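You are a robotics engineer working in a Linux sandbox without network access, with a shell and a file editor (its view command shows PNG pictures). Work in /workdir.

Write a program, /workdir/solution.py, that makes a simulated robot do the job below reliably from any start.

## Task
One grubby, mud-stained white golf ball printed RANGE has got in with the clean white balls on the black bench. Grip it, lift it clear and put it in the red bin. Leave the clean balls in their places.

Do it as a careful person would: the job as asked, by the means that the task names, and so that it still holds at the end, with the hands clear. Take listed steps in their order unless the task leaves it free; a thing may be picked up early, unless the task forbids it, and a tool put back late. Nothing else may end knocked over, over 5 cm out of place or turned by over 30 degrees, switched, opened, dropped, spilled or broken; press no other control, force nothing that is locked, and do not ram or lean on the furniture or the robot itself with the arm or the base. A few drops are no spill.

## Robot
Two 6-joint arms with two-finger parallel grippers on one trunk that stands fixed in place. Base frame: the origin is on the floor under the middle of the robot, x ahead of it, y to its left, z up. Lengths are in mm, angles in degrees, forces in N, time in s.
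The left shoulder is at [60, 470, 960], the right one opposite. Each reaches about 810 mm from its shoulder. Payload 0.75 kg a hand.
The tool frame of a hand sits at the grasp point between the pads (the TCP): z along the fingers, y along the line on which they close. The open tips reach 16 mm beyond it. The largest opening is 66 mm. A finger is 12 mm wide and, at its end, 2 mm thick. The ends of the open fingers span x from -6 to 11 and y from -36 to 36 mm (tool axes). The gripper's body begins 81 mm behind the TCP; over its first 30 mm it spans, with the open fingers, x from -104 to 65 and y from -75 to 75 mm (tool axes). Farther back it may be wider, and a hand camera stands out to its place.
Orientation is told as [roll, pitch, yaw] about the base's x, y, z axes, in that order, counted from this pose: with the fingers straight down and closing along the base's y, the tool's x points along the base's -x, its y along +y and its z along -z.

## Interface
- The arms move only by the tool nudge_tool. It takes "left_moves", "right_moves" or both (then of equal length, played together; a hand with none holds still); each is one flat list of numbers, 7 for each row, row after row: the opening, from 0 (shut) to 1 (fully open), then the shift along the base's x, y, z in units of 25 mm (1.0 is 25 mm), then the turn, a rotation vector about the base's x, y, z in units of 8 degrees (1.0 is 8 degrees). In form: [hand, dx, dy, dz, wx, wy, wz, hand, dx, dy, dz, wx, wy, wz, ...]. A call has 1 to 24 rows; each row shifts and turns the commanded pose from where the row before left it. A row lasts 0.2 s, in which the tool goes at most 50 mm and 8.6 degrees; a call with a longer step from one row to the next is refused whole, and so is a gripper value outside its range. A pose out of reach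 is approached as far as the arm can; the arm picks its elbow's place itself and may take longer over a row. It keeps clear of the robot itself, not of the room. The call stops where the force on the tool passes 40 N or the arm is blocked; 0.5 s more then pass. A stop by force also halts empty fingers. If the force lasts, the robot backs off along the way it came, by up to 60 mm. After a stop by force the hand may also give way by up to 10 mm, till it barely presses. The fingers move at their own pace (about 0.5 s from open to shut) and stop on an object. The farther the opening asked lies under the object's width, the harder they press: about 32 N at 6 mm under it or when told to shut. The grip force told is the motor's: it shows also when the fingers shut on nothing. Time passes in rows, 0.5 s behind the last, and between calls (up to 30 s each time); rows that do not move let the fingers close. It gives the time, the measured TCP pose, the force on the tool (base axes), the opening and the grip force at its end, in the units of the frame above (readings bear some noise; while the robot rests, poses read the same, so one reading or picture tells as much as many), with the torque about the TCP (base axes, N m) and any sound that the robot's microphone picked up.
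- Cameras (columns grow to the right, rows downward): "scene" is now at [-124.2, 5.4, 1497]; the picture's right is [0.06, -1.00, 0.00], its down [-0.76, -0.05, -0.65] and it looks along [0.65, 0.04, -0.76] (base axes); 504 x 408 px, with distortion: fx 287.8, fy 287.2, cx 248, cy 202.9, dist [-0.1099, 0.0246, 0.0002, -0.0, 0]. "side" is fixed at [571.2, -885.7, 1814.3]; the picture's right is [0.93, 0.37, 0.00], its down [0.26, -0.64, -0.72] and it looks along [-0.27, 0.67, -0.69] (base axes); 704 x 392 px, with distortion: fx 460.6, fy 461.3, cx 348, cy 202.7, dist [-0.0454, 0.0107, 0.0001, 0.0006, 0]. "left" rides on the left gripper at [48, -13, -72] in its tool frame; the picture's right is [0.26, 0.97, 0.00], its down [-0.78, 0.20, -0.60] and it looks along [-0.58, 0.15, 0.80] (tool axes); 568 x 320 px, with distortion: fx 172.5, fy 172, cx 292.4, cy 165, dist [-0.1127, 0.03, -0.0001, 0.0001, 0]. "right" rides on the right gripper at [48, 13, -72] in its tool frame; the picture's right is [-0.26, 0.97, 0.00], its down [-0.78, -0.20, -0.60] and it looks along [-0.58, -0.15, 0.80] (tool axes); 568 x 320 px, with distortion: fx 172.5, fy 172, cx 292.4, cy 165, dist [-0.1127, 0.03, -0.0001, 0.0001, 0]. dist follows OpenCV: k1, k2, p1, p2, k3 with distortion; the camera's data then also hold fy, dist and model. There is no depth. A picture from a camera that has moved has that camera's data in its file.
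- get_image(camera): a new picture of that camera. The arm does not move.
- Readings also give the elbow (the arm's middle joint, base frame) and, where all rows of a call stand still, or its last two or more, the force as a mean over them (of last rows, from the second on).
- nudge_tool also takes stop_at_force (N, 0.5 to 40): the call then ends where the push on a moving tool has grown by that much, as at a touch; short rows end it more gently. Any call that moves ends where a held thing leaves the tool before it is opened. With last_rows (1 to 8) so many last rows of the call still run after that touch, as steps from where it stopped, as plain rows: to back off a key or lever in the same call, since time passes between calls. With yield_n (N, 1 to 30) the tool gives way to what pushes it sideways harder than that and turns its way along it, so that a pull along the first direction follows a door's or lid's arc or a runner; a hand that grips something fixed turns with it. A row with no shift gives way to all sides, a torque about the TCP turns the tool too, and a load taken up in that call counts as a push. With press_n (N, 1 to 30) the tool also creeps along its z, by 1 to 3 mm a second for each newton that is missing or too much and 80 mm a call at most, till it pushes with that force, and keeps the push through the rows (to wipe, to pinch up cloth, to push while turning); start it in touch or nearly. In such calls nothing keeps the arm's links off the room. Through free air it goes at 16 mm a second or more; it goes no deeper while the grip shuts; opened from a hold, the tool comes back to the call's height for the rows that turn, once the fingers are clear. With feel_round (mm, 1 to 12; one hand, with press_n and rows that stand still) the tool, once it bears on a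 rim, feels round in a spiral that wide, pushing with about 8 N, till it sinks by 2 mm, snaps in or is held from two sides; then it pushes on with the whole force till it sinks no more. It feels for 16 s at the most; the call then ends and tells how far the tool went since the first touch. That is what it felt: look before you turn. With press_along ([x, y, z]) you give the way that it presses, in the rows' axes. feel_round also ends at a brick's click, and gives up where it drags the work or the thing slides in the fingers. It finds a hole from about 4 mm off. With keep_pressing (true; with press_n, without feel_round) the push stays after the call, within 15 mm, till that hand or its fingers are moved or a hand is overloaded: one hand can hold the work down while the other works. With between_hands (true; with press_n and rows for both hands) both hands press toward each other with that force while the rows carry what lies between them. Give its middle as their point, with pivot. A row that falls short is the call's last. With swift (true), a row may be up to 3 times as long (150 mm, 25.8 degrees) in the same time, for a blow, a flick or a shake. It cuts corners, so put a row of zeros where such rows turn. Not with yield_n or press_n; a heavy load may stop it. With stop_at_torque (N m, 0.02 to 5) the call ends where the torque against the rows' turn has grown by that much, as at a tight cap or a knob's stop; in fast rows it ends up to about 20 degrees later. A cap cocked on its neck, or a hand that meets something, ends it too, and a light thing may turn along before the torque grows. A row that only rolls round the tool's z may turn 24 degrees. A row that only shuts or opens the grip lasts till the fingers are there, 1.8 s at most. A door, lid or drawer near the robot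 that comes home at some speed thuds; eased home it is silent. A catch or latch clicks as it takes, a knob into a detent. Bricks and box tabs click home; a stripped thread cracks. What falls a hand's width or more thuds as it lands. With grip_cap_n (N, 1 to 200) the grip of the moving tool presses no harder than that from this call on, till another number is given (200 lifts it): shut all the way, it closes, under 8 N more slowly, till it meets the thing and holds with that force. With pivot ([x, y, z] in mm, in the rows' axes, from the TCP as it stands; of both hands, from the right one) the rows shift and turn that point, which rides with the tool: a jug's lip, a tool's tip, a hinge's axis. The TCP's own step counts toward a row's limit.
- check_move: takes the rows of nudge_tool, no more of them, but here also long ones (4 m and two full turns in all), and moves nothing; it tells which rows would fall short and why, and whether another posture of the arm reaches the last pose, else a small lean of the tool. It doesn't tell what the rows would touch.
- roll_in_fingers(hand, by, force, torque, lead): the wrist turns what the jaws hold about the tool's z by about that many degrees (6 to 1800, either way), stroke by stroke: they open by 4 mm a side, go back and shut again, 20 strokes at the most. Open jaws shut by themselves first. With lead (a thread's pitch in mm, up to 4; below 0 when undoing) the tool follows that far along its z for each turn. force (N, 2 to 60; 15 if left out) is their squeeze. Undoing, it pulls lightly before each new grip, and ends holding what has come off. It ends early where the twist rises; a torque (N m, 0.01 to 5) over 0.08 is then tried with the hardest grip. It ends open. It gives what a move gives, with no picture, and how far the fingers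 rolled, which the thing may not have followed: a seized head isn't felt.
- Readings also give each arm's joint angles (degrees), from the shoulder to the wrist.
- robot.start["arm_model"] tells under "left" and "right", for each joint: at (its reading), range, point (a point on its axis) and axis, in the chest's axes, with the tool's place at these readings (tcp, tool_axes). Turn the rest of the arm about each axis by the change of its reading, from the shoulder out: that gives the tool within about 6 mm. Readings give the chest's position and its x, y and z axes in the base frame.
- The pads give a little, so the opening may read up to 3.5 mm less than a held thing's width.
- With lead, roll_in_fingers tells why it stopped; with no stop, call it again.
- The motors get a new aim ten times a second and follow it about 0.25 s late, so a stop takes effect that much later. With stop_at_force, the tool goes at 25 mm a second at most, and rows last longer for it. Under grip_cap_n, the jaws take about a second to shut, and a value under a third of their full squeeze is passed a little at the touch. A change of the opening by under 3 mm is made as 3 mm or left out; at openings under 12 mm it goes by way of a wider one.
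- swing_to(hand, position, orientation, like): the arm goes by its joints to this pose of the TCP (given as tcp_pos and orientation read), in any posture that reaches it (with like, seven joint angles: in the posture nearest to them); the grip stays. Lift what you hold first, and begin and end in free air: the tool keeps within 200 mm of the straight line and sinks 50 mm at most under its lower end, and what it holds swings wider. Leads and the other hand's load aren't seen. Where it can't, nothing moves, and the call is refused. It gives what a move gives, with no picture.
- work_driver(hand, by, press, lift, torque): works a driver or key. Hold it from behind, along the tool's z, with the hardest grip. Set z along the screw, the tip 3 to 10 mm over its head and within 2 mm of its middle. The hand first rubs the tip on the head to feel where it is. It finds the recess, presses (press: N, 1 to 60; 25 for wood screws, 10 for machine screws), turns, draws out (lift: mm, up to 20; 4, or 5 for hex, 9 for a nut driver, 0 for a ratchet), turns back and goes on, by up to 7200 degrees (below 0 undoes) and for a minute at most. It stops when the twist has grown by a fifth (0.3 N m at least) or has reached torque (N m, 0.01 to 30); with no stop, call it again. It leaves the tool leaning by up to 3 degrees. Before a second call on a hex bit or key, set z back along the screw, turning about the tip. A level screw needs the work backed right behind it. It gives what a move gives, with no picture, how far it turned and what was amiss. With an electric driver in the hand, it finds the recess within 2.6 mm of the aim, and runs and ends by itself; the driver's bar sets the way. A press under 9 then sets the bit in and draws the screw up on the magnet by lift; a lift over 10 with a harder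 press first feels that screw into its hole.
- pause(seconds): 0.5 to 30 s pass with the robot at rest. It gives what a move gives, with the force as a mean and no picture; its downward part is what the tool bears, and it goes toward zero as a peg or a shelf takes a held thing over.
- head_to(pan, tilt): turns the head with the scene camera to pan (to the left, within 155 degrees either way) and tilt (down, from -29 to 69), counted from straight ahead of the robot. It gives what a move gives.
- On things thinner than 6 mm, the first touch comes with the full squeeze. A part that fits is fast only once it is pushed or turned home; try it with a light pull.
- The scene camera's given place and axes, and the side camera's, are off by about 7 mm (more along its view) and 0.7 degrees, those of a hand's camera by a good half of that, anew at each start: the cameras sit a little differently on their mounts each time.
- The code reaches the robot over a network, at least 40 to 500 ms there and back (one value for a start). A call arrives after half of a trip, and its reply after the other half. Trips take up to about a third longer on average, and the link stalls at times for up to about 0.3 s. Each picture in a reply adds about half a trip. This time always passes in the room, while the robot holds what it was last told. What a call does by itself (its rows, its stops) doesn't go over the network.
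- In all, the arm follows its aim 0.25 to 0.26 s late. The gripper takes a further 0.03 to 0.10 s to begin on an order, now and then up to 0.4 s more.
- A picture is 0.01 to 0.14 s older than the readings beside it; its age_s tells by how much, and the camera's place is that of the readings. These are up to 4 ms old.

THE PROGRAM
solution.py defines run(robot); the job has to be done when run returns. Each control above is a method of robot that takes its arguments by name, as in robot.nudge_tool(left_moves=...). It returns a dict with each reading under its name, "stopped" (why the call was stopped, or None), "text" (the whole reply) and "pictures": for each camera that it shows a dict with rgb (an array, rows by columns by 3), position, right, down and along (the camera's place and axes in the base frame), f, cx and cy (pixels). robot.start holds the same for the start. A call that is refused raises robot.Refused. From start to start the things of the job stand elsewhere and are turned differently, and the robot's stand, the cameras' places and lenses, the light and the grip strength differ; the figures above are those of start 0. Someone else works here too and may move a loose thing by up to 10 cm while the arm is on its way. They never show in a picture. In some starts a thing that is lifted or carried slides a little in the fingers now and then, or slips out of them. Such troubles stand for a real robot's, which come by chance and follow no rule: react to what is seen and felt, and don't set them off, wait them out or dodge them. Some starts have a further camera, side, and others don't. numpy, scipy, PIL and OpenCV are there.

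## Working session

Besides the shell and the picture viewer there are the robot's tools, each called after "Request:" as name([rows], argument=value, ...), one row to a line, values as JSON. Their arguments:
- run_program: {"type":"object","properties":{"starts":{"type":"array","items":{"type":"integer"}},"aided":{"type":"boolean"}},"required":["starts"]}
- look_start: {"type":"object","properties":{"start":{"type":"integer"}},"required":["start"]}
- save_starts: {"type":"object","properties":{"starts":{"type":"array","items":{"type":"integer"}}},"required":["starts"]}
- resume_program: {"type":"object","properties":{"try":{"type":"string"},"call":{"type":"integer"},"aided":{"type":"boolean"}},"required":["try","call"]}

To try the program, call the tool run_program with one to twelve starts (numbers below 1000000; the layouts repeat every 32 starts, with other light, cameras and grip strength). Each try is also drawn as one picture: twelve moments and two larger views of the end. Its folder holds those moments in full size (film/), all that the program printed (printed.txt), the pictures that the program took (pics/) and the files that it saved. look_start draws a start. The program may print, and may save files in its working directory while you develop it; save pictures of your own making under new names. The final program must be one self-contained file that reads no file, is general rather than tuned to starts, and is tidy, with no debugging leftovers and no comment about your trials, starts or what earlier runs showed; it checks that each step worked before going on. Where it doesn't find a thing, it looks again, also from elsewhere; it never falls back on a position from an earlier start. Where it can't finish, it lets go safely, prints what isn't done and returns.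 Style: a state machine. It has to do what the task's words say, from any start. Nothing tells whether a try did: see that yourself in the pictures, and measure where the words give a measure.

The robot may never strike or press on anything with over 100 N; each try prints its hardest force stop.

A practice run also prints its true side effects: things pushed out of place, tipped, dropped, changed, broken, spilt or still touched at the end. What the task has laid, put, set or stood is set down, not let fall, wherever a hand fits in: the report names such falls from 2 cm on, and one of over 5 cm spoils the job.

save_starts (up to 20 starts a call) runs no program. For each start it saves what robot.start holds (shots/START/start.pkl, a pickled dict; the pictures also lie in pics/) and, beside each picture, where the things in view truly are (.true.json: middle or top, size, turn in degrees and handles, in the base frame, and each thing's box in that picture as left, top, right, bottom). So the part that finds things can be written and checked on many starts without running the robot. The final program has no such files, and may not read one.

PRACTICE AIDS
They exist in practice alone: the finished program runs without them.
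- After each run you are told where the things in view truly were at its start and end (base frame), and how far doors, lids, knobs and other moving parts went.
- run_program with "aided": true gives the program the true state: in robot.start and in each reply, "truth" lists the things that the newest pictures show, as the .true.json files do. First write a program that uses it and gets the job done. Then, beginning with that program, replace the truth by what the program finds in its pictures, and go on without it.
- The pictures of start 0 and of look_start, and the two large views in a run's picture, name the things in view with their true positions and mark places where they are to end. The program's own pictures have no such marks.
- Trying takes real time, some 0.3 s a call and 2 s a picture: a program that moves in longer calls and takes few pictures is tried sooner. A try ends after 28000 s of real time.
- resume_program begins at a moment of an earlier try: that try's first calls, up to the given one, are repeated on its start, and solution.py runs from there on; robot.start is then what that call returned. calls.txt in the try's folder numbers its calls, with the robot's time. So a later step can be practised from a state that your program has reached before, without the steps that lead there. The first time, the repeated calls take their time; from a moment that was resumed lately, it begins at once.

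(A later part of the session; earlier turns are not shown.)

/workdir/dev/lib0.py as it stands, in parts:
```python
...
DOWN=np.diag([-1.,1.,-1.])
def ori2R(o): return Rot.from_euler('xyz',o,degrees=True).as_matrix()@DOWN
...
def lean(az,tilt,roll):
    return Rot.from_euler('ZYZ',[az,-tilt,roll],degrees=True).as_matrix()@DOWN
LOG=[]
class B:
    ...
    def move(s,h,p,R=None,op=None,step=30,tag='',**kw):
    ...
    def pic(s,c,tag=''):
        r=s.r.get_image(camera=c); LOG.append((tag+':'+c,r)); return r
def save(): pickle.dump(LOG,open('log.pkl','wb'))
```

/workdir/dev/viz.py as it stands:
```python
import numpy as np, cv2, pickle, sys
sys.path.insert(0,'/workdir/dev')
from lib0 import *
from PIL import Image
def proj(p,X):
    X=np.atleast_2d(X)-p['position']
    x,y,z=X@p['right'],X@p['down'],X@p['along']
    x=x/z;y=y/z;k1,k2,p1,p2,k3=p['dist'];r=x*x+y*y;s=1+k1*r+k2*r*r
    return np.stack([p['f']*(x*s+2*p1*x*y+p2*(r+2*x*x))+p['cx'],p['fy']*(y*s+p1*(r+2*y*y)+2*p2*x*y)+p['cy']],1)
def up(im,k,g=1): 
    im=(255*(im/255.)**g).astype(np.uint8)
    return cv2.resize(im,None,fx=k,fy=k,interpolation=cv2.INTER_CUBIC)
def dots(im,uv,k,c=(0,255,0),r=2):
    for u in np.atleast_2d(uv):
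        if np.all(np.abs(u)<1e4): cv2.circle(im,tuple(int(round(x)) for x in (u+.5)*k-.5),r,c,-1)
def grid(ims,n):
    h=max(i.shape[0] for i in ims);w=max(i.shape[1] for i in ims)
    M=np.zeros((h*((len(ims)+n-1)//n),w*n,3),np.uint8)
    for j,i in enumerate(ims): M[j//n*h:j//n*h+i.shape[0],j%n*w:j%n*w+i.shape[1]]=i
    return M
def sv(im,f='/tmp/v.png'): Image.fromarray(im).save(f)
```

Request:
run_program(starts=[2,3,5,9], aided=true)

```text
start 2: the program ran to its end; ended at 54 s after 58 calls; force stops 0; side effects: none; picture: runs/003_start2/film.png
truly, at the start (base frame, mm): golf ball middle [611.0, -158.0, 945.0], turned 92.0 degrees; reject bin middle [341.0, 33.0, 962.0], turned -4.0 degrees; golf ball middle [611.0, -466.0, 945.0], turned 119.0 degrees; golf ball middle [611.0, 486.0, 945.0], turned 41.0 degrees; golf ball middle [611.0, 435.0, 945.0], turned -161.0 degrees; golf ball middle [611.0, -517.0, 945.0], turned -130.0 degrees; golf ball middle [611.0, -415.0, 945.0], turned 5.0 degrees; golf ball middle [611.0, 537.0, 945.0], turned -124.0 degrees; golf ball middle [611.0, 383.0, 945.0], turned -79.0 degrees; golf ball middle [611.0, -569.0, 945.0], turned 88.0 degrees; golf ball middle [611.0, -363.0, 945.0], turned -52.0 degrees; golf ball middle [611.0, 589.0, 945.0], turned 48.0 degrees; golf ball middle [611.0, -620.0, 945.0], turned 103.0 degrees; golf ball middle [611.0, -312.0, 945.0], turned 159.0 degrees; golf ball middle [611.0, 640.0, 945.0], turned 90.0 degrees; golf ball middle [662.0, -466.0, 945.0], turned 27.0 degrees
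truly, at the end (base frame, mm): golf ball middle [611.0, -158.0, 945.0], turned 92.0 degrees; reject bin middle [341.0, 33.0, 962.0], turned -4.0 degrees; golf ball middle [611.0, 743.0, 945.0], turned -55.0 degrees; golf ball middle [611.0, 794.0, 945.0], turned -140.0 degrees; golf ball middle [611.0, 692.0, 945.0], turned -77.0 degrees
[-0.4, -0.9, 2.5] w 12.9 q [-40.8, -11.4, 0.0, 69.8, 0.4, 91.7, -0.9] None []
 right t 25.9 cmd [ 330. -700. 1250.] err [-1.   0.   0.2] [-0.   0.1  0.2] F [-0.6, -1.1, 2.9] w 12.9 q [-40.8, -11.4, 0.0, 69.8, 0.4, 91.7, -0.9] None []
 left t 27.2 cmd [ 330.  750. 1300.] err [-0.5 -0.3 -0.5] [ 0.1  0.1 -0.1] F [-3.9, -3.8, -6.7] w 0.0 q [-42.5, -25.7, 0.0, 93.8, -10.4, 42.5, 10.1] None []
 left t 28.1 cmd [ 330.  750. 1300.] err [-0.4 -0.2 -0.5] [ 0.1  0.1 -0.1] F [-4.4, -3.6, -5.6] w 0.0 q [-42.5, -25.7, 0.0, 93.8, -10.4, 42.5, 10.1] None []
 right t 29.2 cmd [ 330. -700. 1250.] err [-1.1 -0.2 -0.1] [-0.1  0.2  0.1] F [-5.3, 2.6, -6.3] w 0.0 q [-40.7, -11.4, 0.0, 69.8, 0.3, 91.7, -0.9] None []
 right t 30.1 cmd [ 330. -700. 1250.] err [-1.  -0.2  0. ] [-0.1  0.2  0.1] F [-5.1, 3.4, -5.5] w 0.0 q [-40.7, -11.4, 0.0, 69.8, 0.3, 91.7, -0.9] None []
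 right t 33.7 cmd [ 350 -300 1300] err [-2.4 -2.1 -1.2] [ 0.1  0.4 -0.4] F [-5.2, -3.4, -8.2] w 42.9 q [30.7, -30.1, 0.0, 90.1, -0.8, 60.4, 1.1] None []
 right t 37.6 cmd [ 170   90 1400] err [-0.1  3.  -4.5] [-0.2  0.1 -0.5] F [-7.6, -19.2, -19.3] w 42.9 q [73.4, 12.5, 0.0, 46.2, 28.9, 35.1, -24.4] None []
roll-154 right t 43.6 cmd [ 170   90 1400] err [ 0.6  4.3 -1.3] [-1.9  0.8  0. ] F [-7.4, -20.5, -20.3] w 42.9 q [73.1, 14.8, 0.0, 40.7, 27.1, 39.7, -175.2] None []
roll-109 right t 44.7 cmd [ 170   90 1400] err [-0.2  4.4 -1.1] [-1.8 45.5 -0.8] F [-4.5, -13.8, -12.0] w 42.9 q [73.2, 14.8, 0.0, 40.5, 26.7, 39.8, -175.2] None []
roll-64 right t 45.8 cmd [ 170   90 1400] err [ 0.3  5.4 -1.2] [-1.4 89.9 -1.6] F [-7.5, -21.1, -21.0] w 42.9 q [73.3, 15.1, 0.0, 40.1, 26.4, 39.8, -175.6] None []
roll-19 right t 46.9 cmd [ 170   90 1400] err [-0.6  5.7  0.2] [ -0.7 133.7  -2.7] F [-4.7, -17.5, -15.6] w 42.9 q [73.5, 15.6, 0.0, 38.6, 25.2, 40.8, -175.6] None []
roll26 right t 48.0 cmd [ 170   90 1400] err [-1.3  6.6 -0.3] [  1.2 177.8  -3.7] F [-3.2, -14.6, -12.4] w 42.9 q [73.9, 15.7, 0.0, 38.6, 23.9, 40.6, -175.5] None []
roll71 right t 49.1 cmd [ 170   90 1400] err [-1.6  7.1  1.2] [  -2.3 -137.6    2.2] F [-7.1, -21.3, -21.8] w 42.9 q [74.1, 16.0, 0.0, 37.9, 23.2, 40.8, -175.3] None []
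roll116 right t 50.2 cmd [ 170   90 1400] err [-1.9  7.7  2.6] [ -3.  -93.6   1.2] F [-5.5, -18.8, -19.2] w 42.9 q [74.2, 16.8, 0.0, 36.0, 22.1, 42.0, -175.1] None []
arm right t 51.9 cmd [ 170  290 1300] err [  -1.1 -143.2   76.3] [  -1.1 -172.4    4.2] F [-1.5, -4.6, -0.9] w 42.9 q [75.6, 33.4, 0.0, 12.6, 18.6, 48.4, -145.7] None []

start 3: the program ran to its end; ended at 29 s after 38 calls; force stops 0; side effects: none; picture: runs/003_start3/film.png
truly, at the start (base frame, mm): golf ball middle [661.0, -158.0, 945.0], turned 92.0 degrees; reject bin middle [497.0, 79.0, 962.0], turned 44.0 degrees; golf ball middle [661.0, -466.0, 945.0], turned 119.0 degrees; golf ball middle [661.0, 486.0, 945.0], turned 41.0 degrees; golf ball middle [661.0, 435.0, 945.0], turned -161.0 degrees; golf ball middle [661.0, -517.0, 945.0], turned -130.0 degrees; golf ball middle [661.0, -415.0, 945.0], turned 5.0 degrees; golf ball middle [661.0, 537.0, 945.0], turned -124.0 degrees; golf ball middle [661.0, 383.0, 945.0], turned -79.0 degrees; golf ball middle [661.0, -569.0, 945.0], turned 88.0 degrees; golf ball middle [661.0, -363.0, 945.0], turned -52.0 degrees; golf ball middle [661.0, 589.0, 945.0], turned 48.0 degrees; golf ball middle [661.0, -620.0, 945.0], turned 103.0 degrees; golf ball middle [661.0, -312.0, 945.0], turned 159.0 degrees
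truly, at the end (base frame, mm): golf ball middle [661.0, -158.0, 945.0], turned 92.0 degrees; reject bin middle [497.0, 79.0, 962.0], turned 44.0 degrees
1.5, -0.8] None []
 left t 13.9 cmd [ 330.  750. 1300.] err [-0.2  2.5  0.4] [ 0.3 -0.2 -0.2] F [1.3, -3.1, 5.2] w 39.9 q [-43.0, -25.5, 0.0, 93.8, -9.7, 41.9, 9.4] None []
 left t 14.8 cmd [ 330.  750. 1300.] err [-0.2  2.6  0.2] [ 0.3 -0.2 -0.2] F [0.5, -2.0, 4.5] w 39.9 q [-43.0, -25.5, 0.0, 93.8, -9.7, 41.8, 9.4] None []
 right t 15.8 cmd [ 330. -700. 1250.] err [ 1.2 -0.8 -0.7] [-0.1  0.1  0.2] F [-3.2, 4.3, -6.4] w 39.9 q [-40.5, -11.1, 0.0, 69.7, 0.2, 91.5, -0.8] None []
 right t 16.6 cmd [ 330. -700. 1250.] err [ 1.2 -0.8 -0.6] [-0.1  0.1  0.2] F [-4.1, 3.2, -6.5] w 39.9 q [-40.5, -11.1, 0.0, 69.7, 0.2, 91.5, -0.8] None []
 left t 17.8 cmd [ 330.  750. 1300.] err [ 0.3  2.4 -0.5] [ 0.  -0.5 -0.2] F [0.3, -2.4, 0.1] w 25.8 q [-43.1, -25.5, 0.0, 93.9, -9.2, 41.8, 9.4] None []
 left t 18.6 cmd [ 330.  750. 1300.] err [ 0.2  2.4 -0.6] [ 0.  -0.5 -0.2] F [0.0, -3.0, 0.0] w 25.8 q [-43.1, -25.5, 0.0, 93.9, -9.2, 41.8, 9.4] None []
 right t 20.1 cmd [ 330. -700. 1250.] err [ 1.3 -0.9 -0.4] [-0.1  0.1  0.2] F [-4.0, 3.9, -6.6] w 25.8 q [-40.5, -11.1, 0.0, 69.6, 0.2, 91.5, -0.8] None []
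 right t 20.9 cmd [ 330. -700. 1250.] err [ 1.4 -0.9 -0.4] [-0.1  0.1  0.2] F [-4.0, 3.0, -5.6] w 25.8 q [-40.5, -11.1, 0.0, 69.6, 0.2, 91.5, -0.8] None []
 left t 22.1 cmd [ 330.  750. 1300.] err [-0.2  2.5 -1.5] [-0.1 -0.2 -0.3] F [-3.7, -2.4, -6.2] w 12.9 q [-43.2, -25.5, 0.0, 93.9, -9.2, 42.0, 9.3] None []
 left t 23.0 cmd [ 330.  750. 1300.] err [-0.2  2.6 -1.4] [-0.1 -0.2 -0.3] F [-3.7, -2.9, -6.7] w 12.9 q [-43.2, -25.5, 0.0, 93.9, -9.2, 42.0, 9.3] None []
 right t 24.0 cmd [ 330. -700. 1250.] err [ 1.5 -1.  -0.3] [-0.1  0.1  0.2] F [-0.6, 1.8, 3.8] w 12.9 q [-40.5, -11.1, 0.0, 69.6, 0.2, 91.5, -0.8] None []
 right t 24.8 cmd [ 330. -700. 1250.] err [ 1.5 -1.1 -0.4] [-0.1  0.1  0.2] F [0.2, 0.6, 3.7] w 12.9 q [-40.5, -11.1, 0.0, 69.6, 0.2, 91.5, -0.8] None []
 left t 26.0 cmd [ 330.  750. 1300.] err [-0.2  2.6 -1.3] [-0.1 -0.2 -0.2] F [-1.5, -2.6, -2.0] w 0.0 q [-43.2, -25.5, 0.0, 93.9, -9.1, 42.1, 9.2] None []
 left t 26.9 cmd [ 330.  750. 1300.] err [-0.2  2.7 -1.3] [-0.1 -0.2 -0.2] F [-0.5, -2.6, -1.5] w 0.0 q [-43.2, -25.4, 0.0, 93.8, -9.1, 42.1, 9.2] None []
 right t 28.1 cmd [ 330. -700. 1250.] err [ 1.6 -1.4 -0.7] [-0.1  0.1  0.2] F [-2.4, 2.7, -2.2] w 0.0 q [-40.6, -11.0, 0.0, 69.6, 0.3, 91.5, -0.8] None []
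 right t 28.9 cmd [ 330. -700. 1250.] err [ 1.6 -1.5 -0.7] [-0.1  0.1  0.2] F [-1.8, 3.1, -1.5] w 0.0 q [-40.6, -11.0, 0.0, 69.6, 0.3, 91.5, -0.8] None []

start 5: the program ran to its end; ended at 35 s after 38 calls; force stops 0; side effects: none; picture: runs/003_start5/film.png
truly, at the start (base frame, mm): golf ball middle [611.0, -158.0, 945.0], turned 92.0 degrees; reject bin middle [494.0, 22.0, 962.0], turned -53.0 degrees; golf ball middle [611.0, -466.0, 945.0], turned 119.0 degrees; golf ball middle [611.0, 486.0, 945.0], turned 41.0 degrees; golf ball middle [611.0, 435.0, 945.0], turned -161.0 degrees; golf ball middle [611.0, -517.0, 945.0], turned -130.0 degrees; golf ball middle [611.0, -415.0, 945.0], turned 5.0 degrees; golf ball middle [611.0, 537.0, 945.0], turned -124.0 degrees; golf ball middle [611.0, 383.0, 945.0], turned -79.0 degrees; golf ball middle [611.0, -569.0, 945.0], turned 88.0 degrees; golf ball middle [611.0, -363.0, 945.0], turned -52.0 degrees; golf ball middle [611.0, 589.0, 945.0], turned 48.0 degrees; golf ball middle [611.0, -620.0, 945.0], turned 103.0 degrees; golf ball middle [611.0, -312.0, 945.0], turned 159.0 degrees; golf ball middle [611.0, 640.0, 945.0], turned 90.0 degrees; golf ball middle [662.0, -466.0, 945.0], turned 27.0 degrees
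truly, at the end (base frame, mm): golf ball middle [611.0, -158.0, 945.0], turned 92.0 degrees; reject bin middle [494.0, 22.0, 962.0], turned -53.0 degrees; golf ball middle [611.0, -620.0, 945.0], turned 103.0 degrees; golf ball middle [611.0, -569.0, 945.0], turned 88.0 degrees
 91.2, -0.7] None []
 left t 16.2 cmd [ 330.  750. 1300.] err [-0.9  1.8 -1.7] [ 0.2  0.  -0.2] F [-1.4, -0.9, 1.1] w 40.0 q [-43.1, -25.7, 0.0, 94.2, -9.6, 42.0, 9.3] None []
 left t 17.2 cmd [ 330.  750. 1300.] err [-0.8  1.9 -1.8] [ 0.2  0.  -0.2] F [-1.7, -1.5, 1.1] w 40.0 q [-43.1, -25.7, 0.0, 94.2, -9.6, 42.0, 9.3] None []
 right t 18.7 cmd [ 330. -700. 1250.] err [ 0.7 -0.5 -1.2] [ 0.  -0.1  0.2] F [-1.9, 2.4, -0.7] w 40.0 q [-40.7, -11.4, 0.0, 70.2, 0.5, 91.2, -0.7] None []
 right t 19.7 cmd [ 330. -700. 1250.] err [ 0.7 -0.6 -1.2] [ 0.  -0.1  0.2] F [-0.9, 1.5, -2.0] w 40.0 q [-40.7, -11.4, 0.0, 70.2, 0.5, 91.2, -0.7] None []
 left t 21.3 cmd [ 330.  750. 1300.] err [-0.3  2.1 -2.1] [ 0.1 -0.  -0.2] F [0.6, -1.7, 3.7] w 26.0 q [-43.1, -25.7, 0.0, 94.2, -9.5, 41.9, 9.3] None []
 left t 22.2 cmd [ 330.  750. 1300.] err [-0.3  2.1 -2.3] [ 0.1 -0.  -0.2] F [1.6, -1.6, 4.7] w 26.0 q [-43.1, -25.6, 0.0, 94.2, -9.5, 41.9, 9.3] None []
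 right t 23.8 cmd [ 330. -700. 1250.] err [ 0.8 -0.7 -1.3] [ 0.  -0.1  0.2] F [-0.1, -0.6, 2.0] w 26.0 q [-40.7, -11.4, 0.0, 70.2, 0.5, 91.2, -0.7] None []
 right t 24.8 cmd [ 330. -700. 1250.] err [ 0.8 -0.7 -1.4] [ 0.  -0.1  0.2] F [0.5, -0.6, 1.2] w 26.0 q [-40.7, -11.4, 0.0, 70.2, 0.5, 91.2, -0.7] None []
 left t 26.3 cmd [ 330.  750. 1300.] err [-0.3  2.5 -2.9] [ 0.   0.1 -0.2] F [-1.3, -0.5, 0.3] w 12.9 q [-43.1, -25.6, 0.0, 94.3, -9.5, 41.9, 9.3] None []
 left t 27.3 cmd [ 330.  750. 1300.] err [-0.3  2.5 -3. ] [ 0.   0.1 -0.2] F [-0.3, -0.8, -1.1] w 12.9 q [-43.1, -25.6, 0.0, 94.3, -9.5, 41.9, 9.3] None []
 right t 28.9 cmd [ 330. -700. 1250.] err [ 0.7 -0.5 -1.6] [ 0.1 -0.1  0.1] F [-4.5, 2.7, -7.4] w 12.9 q [-40.7, -11.4, 0.0, 70.2, 0.5, 91.2, -0.7] None []
 right t 29.8 cmd [ 330. -700. 1250.] err [ 0.7 -0.5 -1.5] [ 0.1 -0.1  0.1] F [-4.3, 3.3, -6.8] w 12.9 q [-40.7, -11.4, 0.0, 70.1, 0.5, 91.2, -0.7] None []
 left t 31.4 cmd [ 330.  750. 1300.] err [-0.2  2.5 -3.2] [ 0.   0.1 -0.2] F [-1.0, 0.3, -0.7] w 0.0 q [-43.1, -25.6, 0.0, 94.3, -9.5, 41.9, 9.3] None []
 left t 32.4 cmd [ 330.  750. 1300.] err [-0.2  2.5 -3.2] [ 0.   0.1 -0.2] F [-1.9, 0.2, 0.1] w 0.0 q [-43.1, -25.6, 0.0, 94.3, -9.5, 41.9, 9.3] None []
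 right t 33.9 cmd [ 330. -700. 1250.] err [ 0.8 -0.5 -1.3] [ 0.1 -0.1  0.2] F [0.3, 0.4, 1.3] w 0.0 q [-40.7, -11.4, 0.0, 70.1, 0.5, 91.3, -0.7] None []
 right t 34.9 cmd [ 330. -700. 1250.] err [ 0.8 -0.5 -1.3] [ 0.1 -0.1  0.2] F [-0.9, -0.4, 0.6] w 0.0 q [-40.6, -11.4, 0.0, 70.1, 0.5, 91.3, -0.7] None []

start 9: the program ran to its end; ended at 28 s after 38 calls; force stops 0; side effects: none; picture: runs/003_start9/film.png
truly, at the start (base frame, mm): golf ball middle [611.0, -208.0, 945.0], turned 92.0 degrees; reject bin middle [410.0, 68.0, 962.0], turned -124.0 degrees; golf ball middle [611.0, 487.0, 945.0], turned -124.0 degrees; golf ball middle [611.0, -465.0, 945.0], turned 5.0 degrees; golf ball middle [611.0, 436.0, 945.0], turned 41.0 degrees; golf ball middle [611.0, -516.0, 945.0], turned 119.0 degrees; golf ball middle [611.0, -413.0, 945.0], turned -52.0 degrees; golf ball middle [611.0, 539.0, 945.0], turned 48.0 degrees; golf ball middle [611.0, 385.0, 945.0], turned -161.0 degrees; golf ball middle [611.0, -567.0, 945.0], turned -130.0 degrees; golf ball middle [611.0, -362.0, 945.0], turned 159.0 degrees; golf ball middle [611.0, 590.0, 945.0], turned 90.0 degrees; golf ball middle [611.0, 333.0, 945.0], turned -79.0 degrees; golf ball middle [611.0, -619.0, 945.0], turned 88.0 degrees; golf ball middle [611.0, -311.0, 945.0], turned 146.0 degrees; golf ball middle [611.0, 642.0, 945.0], turned -77.0 degrees
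truly, at the end (base frame, mm): golf ball middle [611.0, -208.0, 945.0], turned 92.0 degrees; reject bin middle [410.0, 68.0, 962.0], turned -124.0 degrees; golf ball middle [611.0, -670.0, 945.0], turned 103.0 degrees; golf ball middle [611.0, -619.0, 945.0], turned 88.0 degrees; golf ball middle [611.0, -567.0, 945.0], turned -130.0 degrees; golf ball middle [611.0, 744.0, 945.0], turned -140.0 degrees; golf ball middle [611.0, 796.0, 945.0], turned 75.0 degrees
one []
 left t 13.6 cmd [ 330.  750. 1300.] err [ 1.4  1.5 -1.6] [-0.  -0.  -0.2] F [1.0, -3.0, 2.7] w 40.0 q [-42.6, -25.4, 0.0, 93.8, -10.2, 42.2, 10.0] None []
 left t 14.4 cmd [ 330.  750. 1300.] err [ 1.4  1.6 -1.8] [-0.  -0.  -0.1] F [2.1, -1.5, 2.8] w 40.0 q [-42.6, -25.4, 0.0, 93.8, -10.2, 42.2, 10.0] None []
 right t 15.5 cmd [ 330. -700. 1250.] err [-0.2  0.  -0.7] [-0.   0.1  0.3] F [-4.5, 2.6, -5.4] w 40.0 q [-40.7, -11.5, 0.0, 70.0, 0.4, 91.6, -0.9] None []
 right t 16.3 cmd [ 330. -700. 1250.] err [-0.2  0.  -0.7] [-0.1  0.1  0.2] F [-2.6, 3.7, -5.0] w 40.0 q [-40.7, -11.4, 0.0, 70.0, 0.4, 91.6, -0.9] None []
 left t 17.5 cmd [ 330.  750. 1300.] err [ 2.1  1.6 -1.9] [-0.  -0.1 -0.2] F [-0.2, -3.6, -1.9] w 26.0 q [-42.6, -25.3, 0.0, 93.8, -10.0, 42.2, 10.0] None []
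 left t 18.3 cmd [ 330.  750. 1300.] err [ 2.1  1.7 -1.9] [-0.  -0.1 -0.2] F [-0.9, -4.2, -2.1] w 26.0 q [-42.6, -25.3, 0.0, 93.8, -10.0, 42.2, 10.0] None []
 right t 19.4 cmd [ 330. -700. 1250.] err [ 0.  -0.1 -0.6] [-0.1  0.1  0.2] F [0.3, -0.1, 3.3] w 26.0 q [-40.7, -11.4, 0.0, 70.0, 0.4, 91.5, -0.9] None []
 right t 20.2 cmd [ 330. -700. 1250.] err [ 0.  -0.2 -0.7] [-0.1  0.1  0.2] F [-0.5, -0.8, 4.0] w 26.0 q [-40.7, -11.4, 0.0, 70.0, 0.4, 91.5, -0.9] None []
 left t 21.4 cmd [ 330.  750. 1300.] err [ 2.2  1.7 -1.9] [-0.2 -0.  -0.3] F [-1.0, -2.7, -1.6] w 13.0 q [-42.6, -25.3, 0.0, 93.8, -9.9, 42.2, 9.9] None []
 left t 22.2 cmd [ 330.  750. 1300.] err [ 2.2  1.8 -1.9] [-0.2 -0.  -0.3] F [-1.7, -3.2, -2.4] w 13.0 q [-42.6, -25.3, 0.0, 93.8, -9.9, 42.2, 9.9] None []
 right t 23.3 cmd [ 330. -700. 1250.] err [ 0.1 -0.4 -0.7] [-0.1  0.1  0.2] F [-4.3, 3.0, -5.3] w 13.0 q [-40.6, -11.4, 0.0, 70.0, 0.4, 91.5, -0.9] None []
 right t 24.1 cmd [ 330. -700. 1250.] err [ 0.2 -0.4 -0.7] [-0.1  0.1  0.2] F [-4.1, 3.1, -5.2] w 13.0 q [-40.6, -11.4, 0.0, 70.0, 0.4, 91.5, -0.9] None []
 left t 25.3 cmd [ 330.  750. 1300.] err [ 2.3  1.8 -1.9] [-0.2 -0.1 -0.3] F [-0.9, -3.4, -2.0] w 0.0 q [-42.7, -25.3, 0.0, 93.8, -9.8, 42.2, 9.9] None []
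 left t 26.1 cmd [ 330.  750. 1300.] err [ 2.3  1.8 -1.9] [-0.2 -0.1 -0.3] F [-1.3, -3.8, -2.6] w 0.0 q [-42.7, -25.3, 0.0, 93.7, -9.8, 42.2, 9.9] None []
 right t 27.3 cmd [ 330. -700. 1250.] err [ 0.4 -0.6 -0.6] [-0.1  0.1  0.2] F [-0.9, 0.1, 3.9] w 0.0 q [-40.6, -11.4, 0.0, 69.9, 0.3, 91.4, -0.9] None []
 right t 28.1 cmd [ 330. -700. 1250.] err [ 0.4 -0.6 -0.7] [-0.1  0.1  0.2] F [0.4, -0.8, 2.0] w 0.0 q [-40.6, -11.4, 0.0, 70.0, 0.3, 91.4, -0.9] None []
```

```bash
cd /workdir; cat >> dev/lib0.py <<'E'
import builtins
def quiet():
    global print
    f=open('out.txt','w')
    print=lambda *a: builtins.print(*a,file=f,flush=True)
E
cat dev/lib0.py > solution.py; cat >> solution.py <<'E'
def run(robot):
    quiet()
    b=B(robot)
    try:
        b.move('right',[350,-300,1300],lean(30,60,0),op=.65)
        b.move('right',[170,70,1390],lean(90,90,0))
        r=robot.head_to(pan=0,tilt=26)
        for roll in (64,19,-26,-71,-116):
            b.move('right',[170,70,1390],lean(90,90,roll),tag='roll%d'%roll)
            b.pic('scene','roll%d'%roll)
        b.move('right',[170,70,1390],lean(90,90,0))
        b.move('right',[60,200,1250],lean(90,90,0),tag='arm')
        r=robot.head_to(pan=-20,tilt=50); LOG.append(('h',r))
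        b.pic('scene','arm'); b.pic('side','arm')
        print(robot.check_move(right_moves=[1,0,12,0,0,0,0]))
    finally: save()
E
```

```text
(no output)
```

Request:
run_program(starts=[5], aided=true)

```text
start 5: the program ran to its end; ended at 29 s after 19 calls; force stops 0; side effects: none; picture: runs/004_start5/film.png
truly, at the start (base frame, mm): golf ball middle [611.0, -158.0, 945.0], turned 92.0 degrees; reject bin middle [494.0, 22.0, 962.0], turned -53.0 degrees; golf ball middle [611.0, -466.0, 945.0], turned 119.0 degrees; golf ball middle [611.0, 486.0, 945.0], turned 41.0 degrees; golf ball middle [611.0, 435.0, 945.0], turned -161.0 degrees; golf ball middle [611.0, -517.0, 945.0], turned -130.0 degrees; golf ball middle [611.0, -415.0, 945.0], turned 5.0 degrees; golf ball middle [611.0, 537.0, 945.0], turned -124.0 degrees; golf ball middle [611.0, 383.0, 945.0], turned -79.0 degrees; golf ball middle [611.0, -569.0, 945.0], turned 88.0 degrees; golf ball middle [611.0, -363.0, 945.0], turned -52.0 degrees; golf ball middle [611.0, 589.0, 945.0], turned 48.0 degrees; golf ball middle [611.0, -620.0, 945.0], turned 103.0 degrees; golf ball middle [611.0, -312.0, 945.0], turned 159.0 degrees; golf ball middle [611.0, 640.0, 945.0], turned 90.0 degrees; golf ball middle [662.0, -466.0, 945.0], turned 27.0 degrees
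truly, at the end (base frame, mm): golf ball middle [611.0, -158.0, 945.0], turned 92.0 degrees; reject bin middle [494.0, 22.0, 962.0], turned -53.0 degrees; golf ball middle [611.0, 486.0, 945.0], turned 41.0 degrees; golf ball middle [611.0, 435.0, 945.0], turned -161.0 degrees; golf ball middle [611.0, 537.0, 945.0], turned -124.0 degrees; golf ball middle [611.0, 383.0, 945.0], turned -79.0 degrees; golf ball middle [611.0, 589.0, 945.0], turned 48.0 degrees; golf ball middle [611.0, 640.0, 945.0], turned 90.0 degrees; golf ball middle [662.0, 486.0, 945.0], turned 142.0 degrees; golf ball middle [662.0, 435.0, 945.0], turned 140.0 degrees; golf ball middle [662.0, 537.0, 945.0], turned 46.0 degrees; golf ball middle [662.0, 383.0, 945.0], turned -163.0 degrees; golf ball middle [611.0, 692.0, 945.0], turned -77.0 degrees; golf ball middle [662.0, 589.0, 945.0], turned -170.0 degrees
```

```bash
cd /workdir; tail -3 runs/004_start5/out.txt | cut -c1-900; cat > /tmp/c.py <<'E'
import sys; sys.path.insert(0,'/workdir/dev')
from viz import *
L=pickle.load(open('runs/004_start5/log.pkl','rb'))
ims2=[]
for tag,r in L:
    if 'right_tcp_pos' in r: last=r
    if tag in('roll64:scene','roll-26:scene','roll-116:scene'):
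        p=r['pictures']['scene']; k=5; im=up(p['rgb'],k,.55)
        t=np.array(last['right_tcp_pos']);R=ori2R(last['right_orientation'])
        print(tag,(p['position']-t)@R)
        ax=0 if '-26' in tag else 1
        for a in range(-100,101,20):
            for z in range(-220,21,20):
                X=np.array([0,0,z]);X[ax]=a
                dots(im,proj(p,X@R.T+t),k,(255,0,0) if a==0 or z%100==0 else (0,255,0))
        c=proj(p,np.array([0,0,-90])@R.T+t)[0].astype(int)
        im=im[(c[1]-(115 if ax==0 else 90))*k:(c[1]+(75 if ax==0 else 90))*k,(c[0]-125)*k:(c[0]+125)*k]
        sv(im,'/tmp/g%d.png'%len(ims2)); ims2.append(im)
E
python3 /tmp/c.py
```

```text
 right t 23.8 cmd [ 170   70 1390] err [-0.5  5.4 -5.5] [-0.4  0.5  0.3] F [1.3, 6.3, 9.7] w 43.1 q [72.3, 6.9, 0.0, 56.3, 35.5, 32.3, -30.8] None []
arm right t 26.4 cmd [  60  200 1250] err [ 1.6  2.7 -9.5] [-0.9  0.2  0. ] F [0.2, -19.1, -6.8] w 43.1 q [89.8, 23.7, 0.0, 60.0, 1.5, 7.3, -1.4] None []
{'stopped': None, 'text': 'right hand would fall short: row 1 (row 1: the arm is stretched; short by 240.0 mm and 0.0 degrees; no clear posture reaches the last pose from here)', 'right hand would fall short': 'row 1 (row 1: the arm is stretched; short by 240.0 mm and 0.0 degrees; no clear posture reaches the last pose from here)', 'truth': [{'name': 'golf ball', 'centre': [611.0, -158.0, 945.0], 'size': [43.0, 43.0, 43.0], 'yaw': 92.0, 'tilt': 6, 'foot_top_z': [921.0, 969.0]}, {'name': 'reject bin', 'centre': [494.0, 22.0, 962.0], 'size': [150.0, 235.0, 125.0], 'yaw': -53.0, 'tilt': 0, 'foot_top_z': [900.0, 1025.0], 'handles': [[403.0, -47.0, 965.0]]}, {'name': 'golf ball', 'centre': [611.0, 486.0, 945.0], 'size': [43.0, 43.0, 43.0], 'yaw': 41.0, 'tilt': 70, 'foot_top_z': [918.0, 973.0]}, {'name': 'golf ball',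 'centre': [611.0, 435.0, 945.0], 'size': [43.0, 43.0, 43.0], 'yaw': -161.0, '
roll64:scene [-315.51569575   -9.61246681  -71.88230811]
roll-26:scene [-12.91347425 315.48577905 -78.68300578]
roll-116:scene [313.85829766  10.90681749 -80.61023707]
```

View /tmp/g1.png

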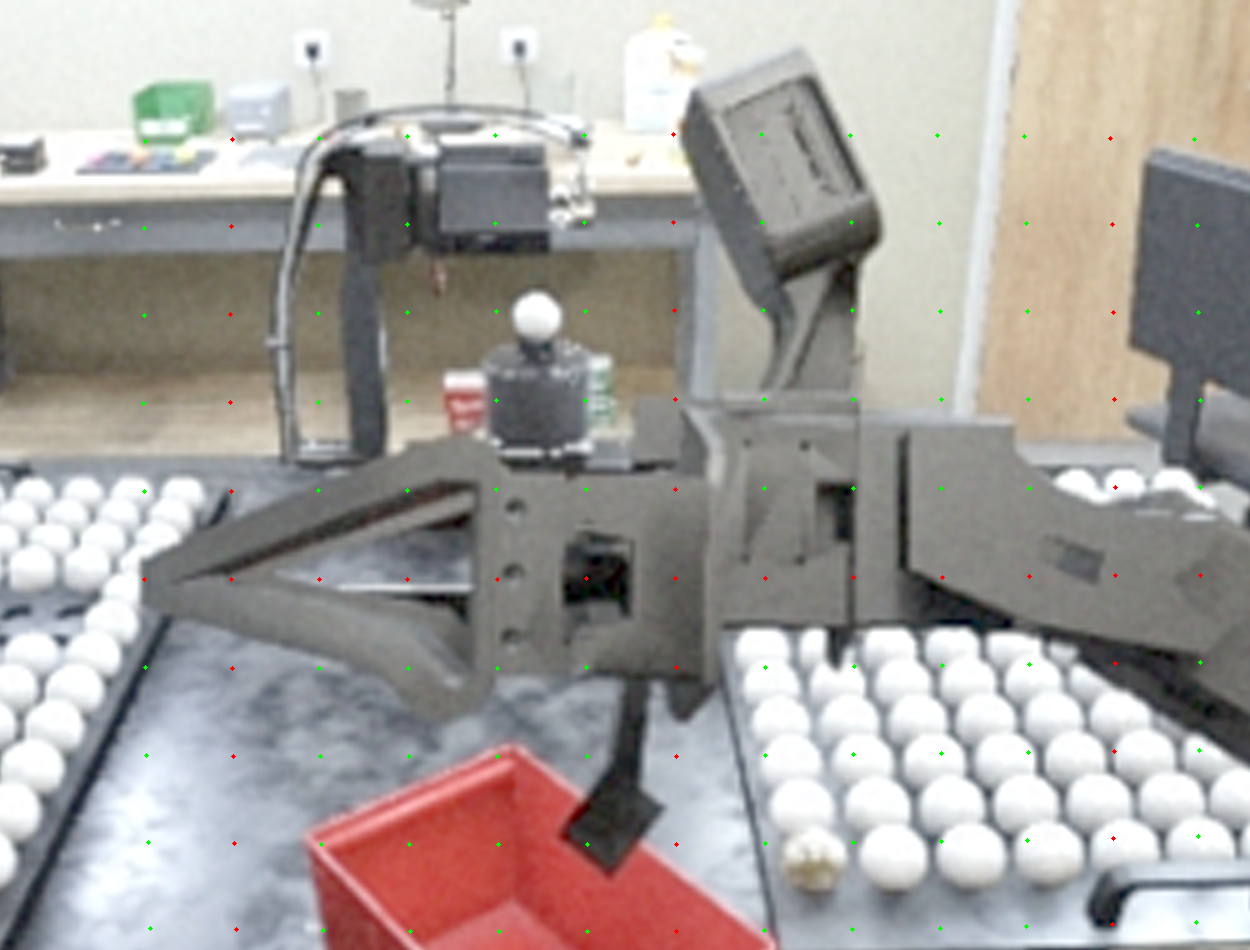

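View /tmp/g2.png

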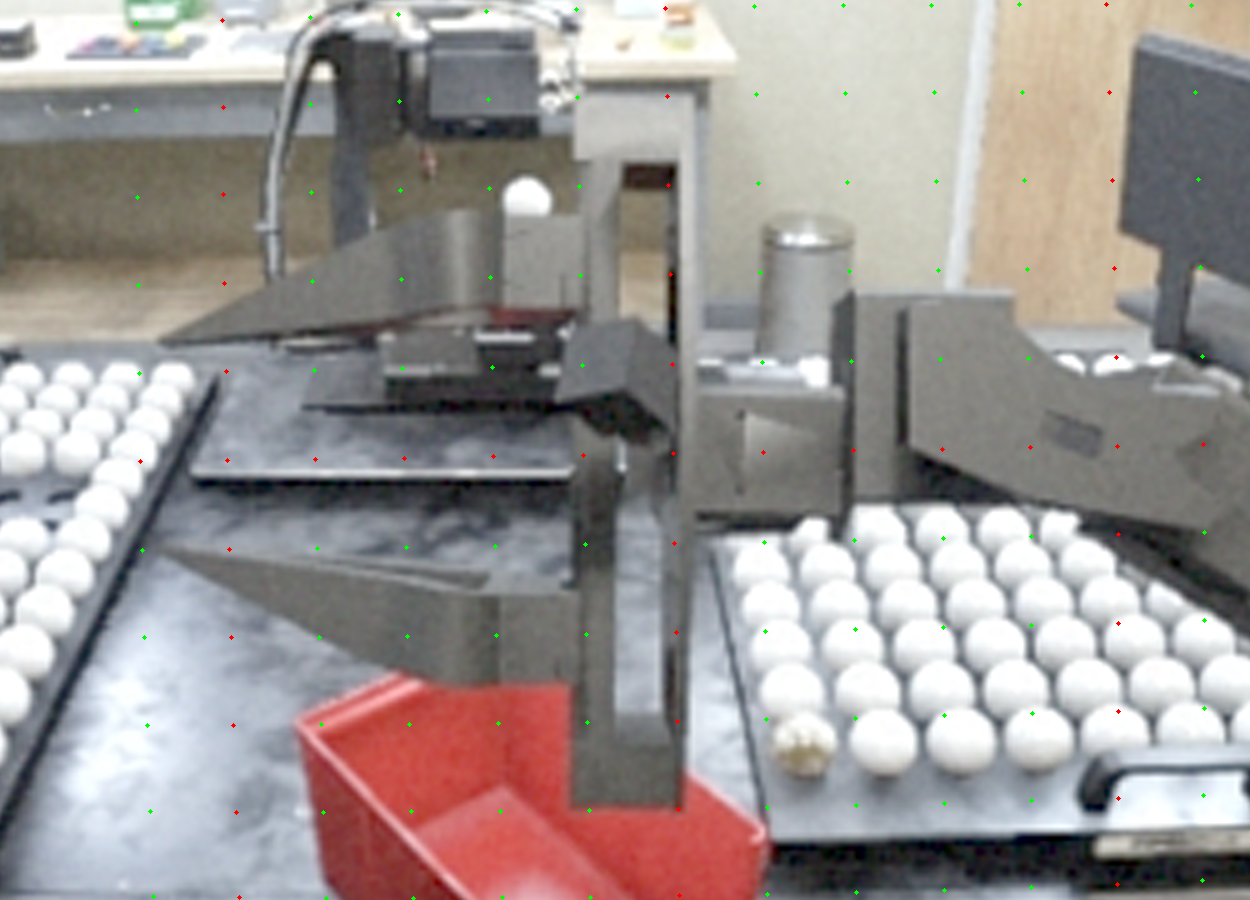

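```bash
cd /workdir; cat > /tmp/c.py <<'E'
import sys,json; sys.path.insert(0,'/workdir/dev')
from viz import *
ims=[]
for i in (1,5,6,9,13,16):
    s=pickle.load(open(f'shots/{i}/start.pkl','rb'))
    t=[x for x in json.load(open(f'shots/{i}/pics/000_side.true.json'))['things'] if 'bin' in x['name']][0]
    p=s['pictures']['side'];k=3;im=up(p['rgb'],k,.8)
    R=Rot.from_euler('z',t['yaw'],degrees=True).as_matrix();c=np.array(t['centre'][:2]+[900])
    X=np.array([[x,y,z] for x in(-75,75) for y in(-117.5,117.5) for z in(0,125)]+[[-75,-117.5,65],[75,-117.5,65]])
    dots(im,proj(p,X@R.T+c),k)
    u=proj(p,c+[0,0,60])[0].astype(int)
    im=np.pad(im,((300,300),(300,300),(0,0)))
    ims.append(im[300+(u[1]-80)*k:300+(u[1]+80)*k,300+(u[0]-80)*k:300+(u[0]+80)*k])
sv(grid(ims,3))
E
python3 /tmp/c.py
```

```text
(no output)
```

View /tmp/v.png

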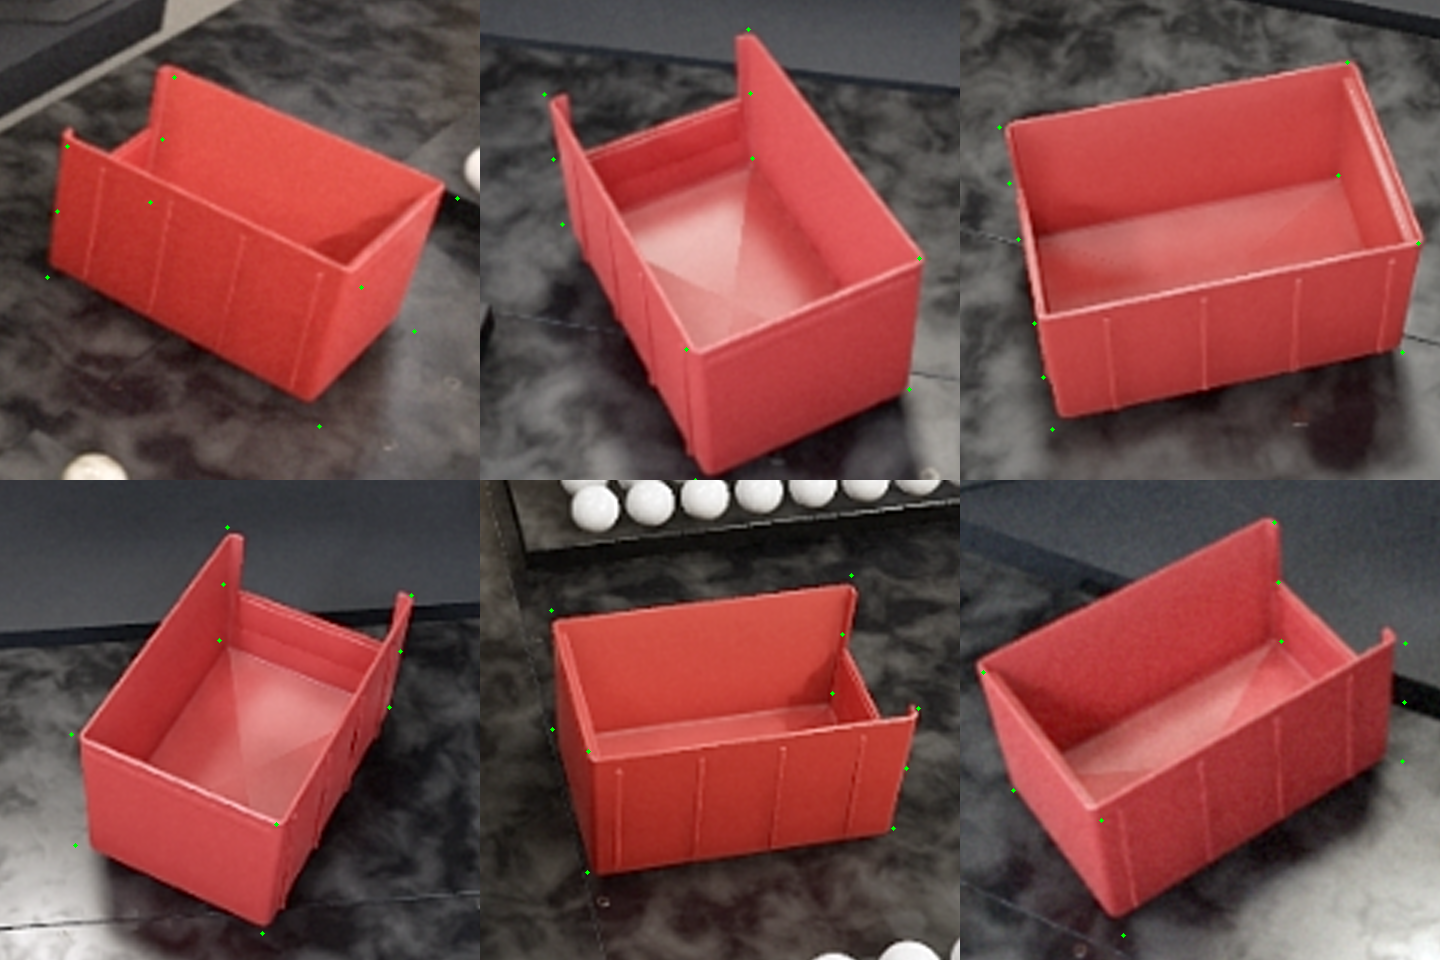

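```bash
cd /workdir; cat > dev/feas.py <<'E'
import sys,json,time; sys.path.insert(0,'/workdir/dev')
from viz import *
from scipy.optimize import differential_evolution as de
SH={'left':np.array([60,470,960.]),'right':np.array([60,-470,960.])}
def leanv(az,tilt,roll): return Rot.from_euler('ZYZ',np.stack([az,-tilt,roll],-1),degrees=True).as_matrix()@DOWN
def hand(w):
    P=[]
    for s in(-1,1):
        for z in (16,11,6,0,-7,-15,-25,-37,-50,-65,-80):
            hx=np.interp(-z,[-16,0,22,50,60,80],[5.5,10,18,28,21,20]); o=np.interp(-z,[-16,0,20,45],[2,9,17,26]);i=np.interp(-z,[-16,55],[0,5])
            for x in(-hx,0,hx): P+=[[x,s*(w/2+o),z,0],[x,s*(w/2+i),z,0]]
    for y in np.linspace(-70,70,11):
        for x in(-14,14):
            for z in(-86,-99):P.append([x,y,z,5])
    P+=[[54,13,-85,14],[54,-13,-85,14],[30,0,-96,12],[-15,0,-122,32],[-12,0,-160,33],[-5,0,-200,38],[-70,0,-128,24],[-95,0,-118,26]]
    return np.array(P)
def box(P,c,h):
    q=np.abs(P-c)-h
    return np.linalg.norm(np.maximum(q,0),axis=-1)+np.minimum(q.max(-1),0)
def binsdf(P,b):
    R=Rot.from_euler('z',b[2],degrees=True).as_matrix()
    Q=(P-[b[0],b[1],900])@R; Q[...,0]=np.abs(Q[...,0])
    return np.minimum.reduce([box(Q,[72,0,62.5],[3.5,117.5,62.5]),box(Q,[0,112,62.5],[75,5.5,62.5]),box(Q,[0,-113,33],[75,4.5,33])])
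def reach(h,t,R): return np.linalg.norm(t-200*R[...,2]-SH[h],axis=-1)
if __name__=='__main__':
  for ball in ([611,-158],[611,-108],[661,-158],[661,-208],[611,-258],[661,-308]):
    ball=np.array(ball+[945.]); nb=ball+np.array([[51.3*i,-51.3*j,0] for i in range(3) for j in range(3)][1:])
    for w,dz in((52,4),(52,8),(56,6)):
        H=hand(w)
        def f(v):
            R=leanv(*v[:3]); t=ball-dz*R[...,2]
            P=np.einsum('nij,kj->nki',R,H[:,:3])+t[:,None]
            c=(np.linalg.norm(P[:,:,None]-nb,axis=-1).min(-1)-21.35-H[:,3]).min(1)
            c=np.minimum(c,(P[...,2]-H[:,3]).min(1)-926)
            return -c+np.maximum(reach('right',t,R)-588,0)
        r=de(f,[(-90,90),(0,75),(-120,120)],vectorized=True,updating='deferred',polish=False,seed=0,maxiter=100)
        print(ball,w,dz,np.round(r.x),round(-r.fun,1))
  H=np.vstack([hand(50),[0,0,6,21.4]])
  for i in range(20):
    t=json.load(open(f'shots/{i}/pics/000_scene.true.json'))['things'][1]; b=t['centre'][:2]+[t['yaw']]
    Rb=Rot.from_euler('z',b[2],degrees=True).as_matrix(); out=[]
    for h in('right','left'):
        def f(v):
            R=leanv(*v[:3]); c=np.stack([v[3],v[4],0*v[3]+26],-1)@Rb.T+[b[0],b[1],900]; t=c-6*R[...,2]
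            P=np.einsum('nij,kj->nki',R,H[:,:3])+t[:,None]
            c=(binsdf(P,b)-H[:,3]).min(1)
            return -c+np.maximum(reach(h,t,R)-595,0)*2
        r=de(f,[(-110,110),(0,70),(-150,150),(-50,50),(-90,90)],vectorized=True,updating='deferred',polish=False,seed=0,maxiter=120)
        out+=[h,np.round(r.x),round(-r.fun,1)]
    print(i,b,*out)
E
time python3 dev/feas.py
```

```text
[ 611. -158.  945.] 52 4 [-35.  57. -12.] 3.2
[ 611. -158.  945.] 52 8 [-35.  59. -11.] 5.5
[ 611. -158.  945.] 56 6 [-34.  54. -12.] 3.8
[ 611. -108.  945.] 52 4 [40. 28. 16.] 2.3
[ 611. -108.  945.] 52 8 [32. 28. 23.] 4.5
[ 611. -108.  945.] 56 6 [34. 28. 20.] 2.9
[ 661. -158.  945.] 52 4 [40. 34. 19.] 1.1
[ 661. -158.  945.] 52 8 [35. 33. 23.] 3.5
[ 661. -158.  945.] 56 6 [35. 33. 21.] 2.0
[ 661. -208.  945.] 52 4 [-34.  59. -13.] 3.0
[ 661. -208.  945.] 52 8 [32. 27. 23.] 4.7
[ 661. -208.  945.] 56 6 [34. 27. 20.] 3.1
[ 611. -258.  945.] 52 4 [32. 10. 16.] 5.0
[ 611. -258.  945.] 52 8 [-38.  19.  -7.] 8.1
[ 611. -258.  945.] 56 6 [19. 10. 29.] 5.9
[ 661. -308.  945.] 52 4 [-43.  36.  -2.] 5.5
[ 661. -308.  945.] 52 8 [-39.  31.  -7.] 7.6
[ 661. -308.  945.] 56 6 [-40.  33.  -5.] 6.2
0 [440.0, 81.0, 44.0] right [ 43.  66. -89. -37.  62.] 0.9 left [ 59.   7. -15.  29.   9.] 18.4
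1 [572.0, 80.0, -87.0] right [  2.  70.  92.  12. -56.] 1.8 left [ 24.  20.  66. -30. -26.] 13.4
2 [341.0, 33.0, -4.0] right [  5.   7.  -9.  29. -30.] 18.4 left [-4.  7.  0. 28. -1.] 18.3
3 [497.0, 79.0, 44.0] right [ 43.  61.   2. -29. -45.] 2.2 left [-109.    8.  -27.  -29.    5.] 18.3
4 [362.0, 192.0, 159.0] right [ 58.  63.  23. -24.  69.] 0.2 left [-33.   7.  11. -29. -17.] 18.3
5 [494.0, 22.0, -53.0] right [  7.  20. -57.  31. -24.] 15.8 left [  7.  45. -47.  38.  52.] 8.9
6 [530.0, 86.0, 29.0] right [ 35.  61. -12. -29.  -7.] 2.2 left [-27.  15.  55.  30.  -7.] 17.0
7 [533.0, 107.0, 33.0] right [ 42.  62. -19. -29. -18.] 2.2 left [-102.   10.  -45.  -29.    0.] 18.1
8 [511.0, 28.0, 4.0] right [ 94.  70. -90.  36. -56.] 1.8 left [-57.  28.  56.  33. -20.] 13.7
9 [410.0, 68.0, -124.0] right [52. 61.  8. 29. 48.] 2.2 left [-101.    8.  -23.   29.  -38.] 18.3
10 [482.0, 109.0, -109.0] right [65. 61. 12. 29.  6.] 2.2 left [ 71.   7.   0. -29. -21.] 18.4
11 [523.0, 144.0, -122.0] right [ 65.  58. -14.  18.  -5.] 2.1 left [ 52.   7.   6. -29. -16.] 18.4
12 [472.0, 61.0, -59.0] right [ 68.  27.  43. -35. -22.] 11.5 left [103.   7.  18. -29. -30.] 18.3
13 [647.0, 70.0, 90.0] right [ 68.  70.  66. -35.  42.] -0.2 left [-90.  52.  90.  42.  45.] -0.3
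14 [509.0, 135.0, 8.0] right [ 14.  61. -11. -29. -48.] 2.1 left [-110.   12.  -58.  -26.  -12.] 16.3
15 [453.0, 94.0, 129.0] right [31. 62. 16. -8. 69.] 0.2 left [-35.   7. -16. -29. -34.] 18.3
16 [374.0, -27.0, -117.0] right [-100.    7.  -17.   28.  -12.] 18.3 left [-88.   8. -29.  29. -28.] 18.3
17 [368.0, 191.0, 110.0] right [102.  62.  18. -29. -13.] 2.2 left [-45.   8. -25. -29.  -8.] 18.3
18 [465.0, 25.0, 30.0] right [ 78.  31. -33.  38. -22.] 9.0 left [-21.  13.  51.  29.  -3.] 17.6
19 [405.0, 19.0, 67.0] right [ 11.  25.  59.  33. -15.] 14.0 left [52.  7. 15. 29.  0.] 18.4
real	0m24.497s
user	0m23.766s
sys	0m0.880s
```

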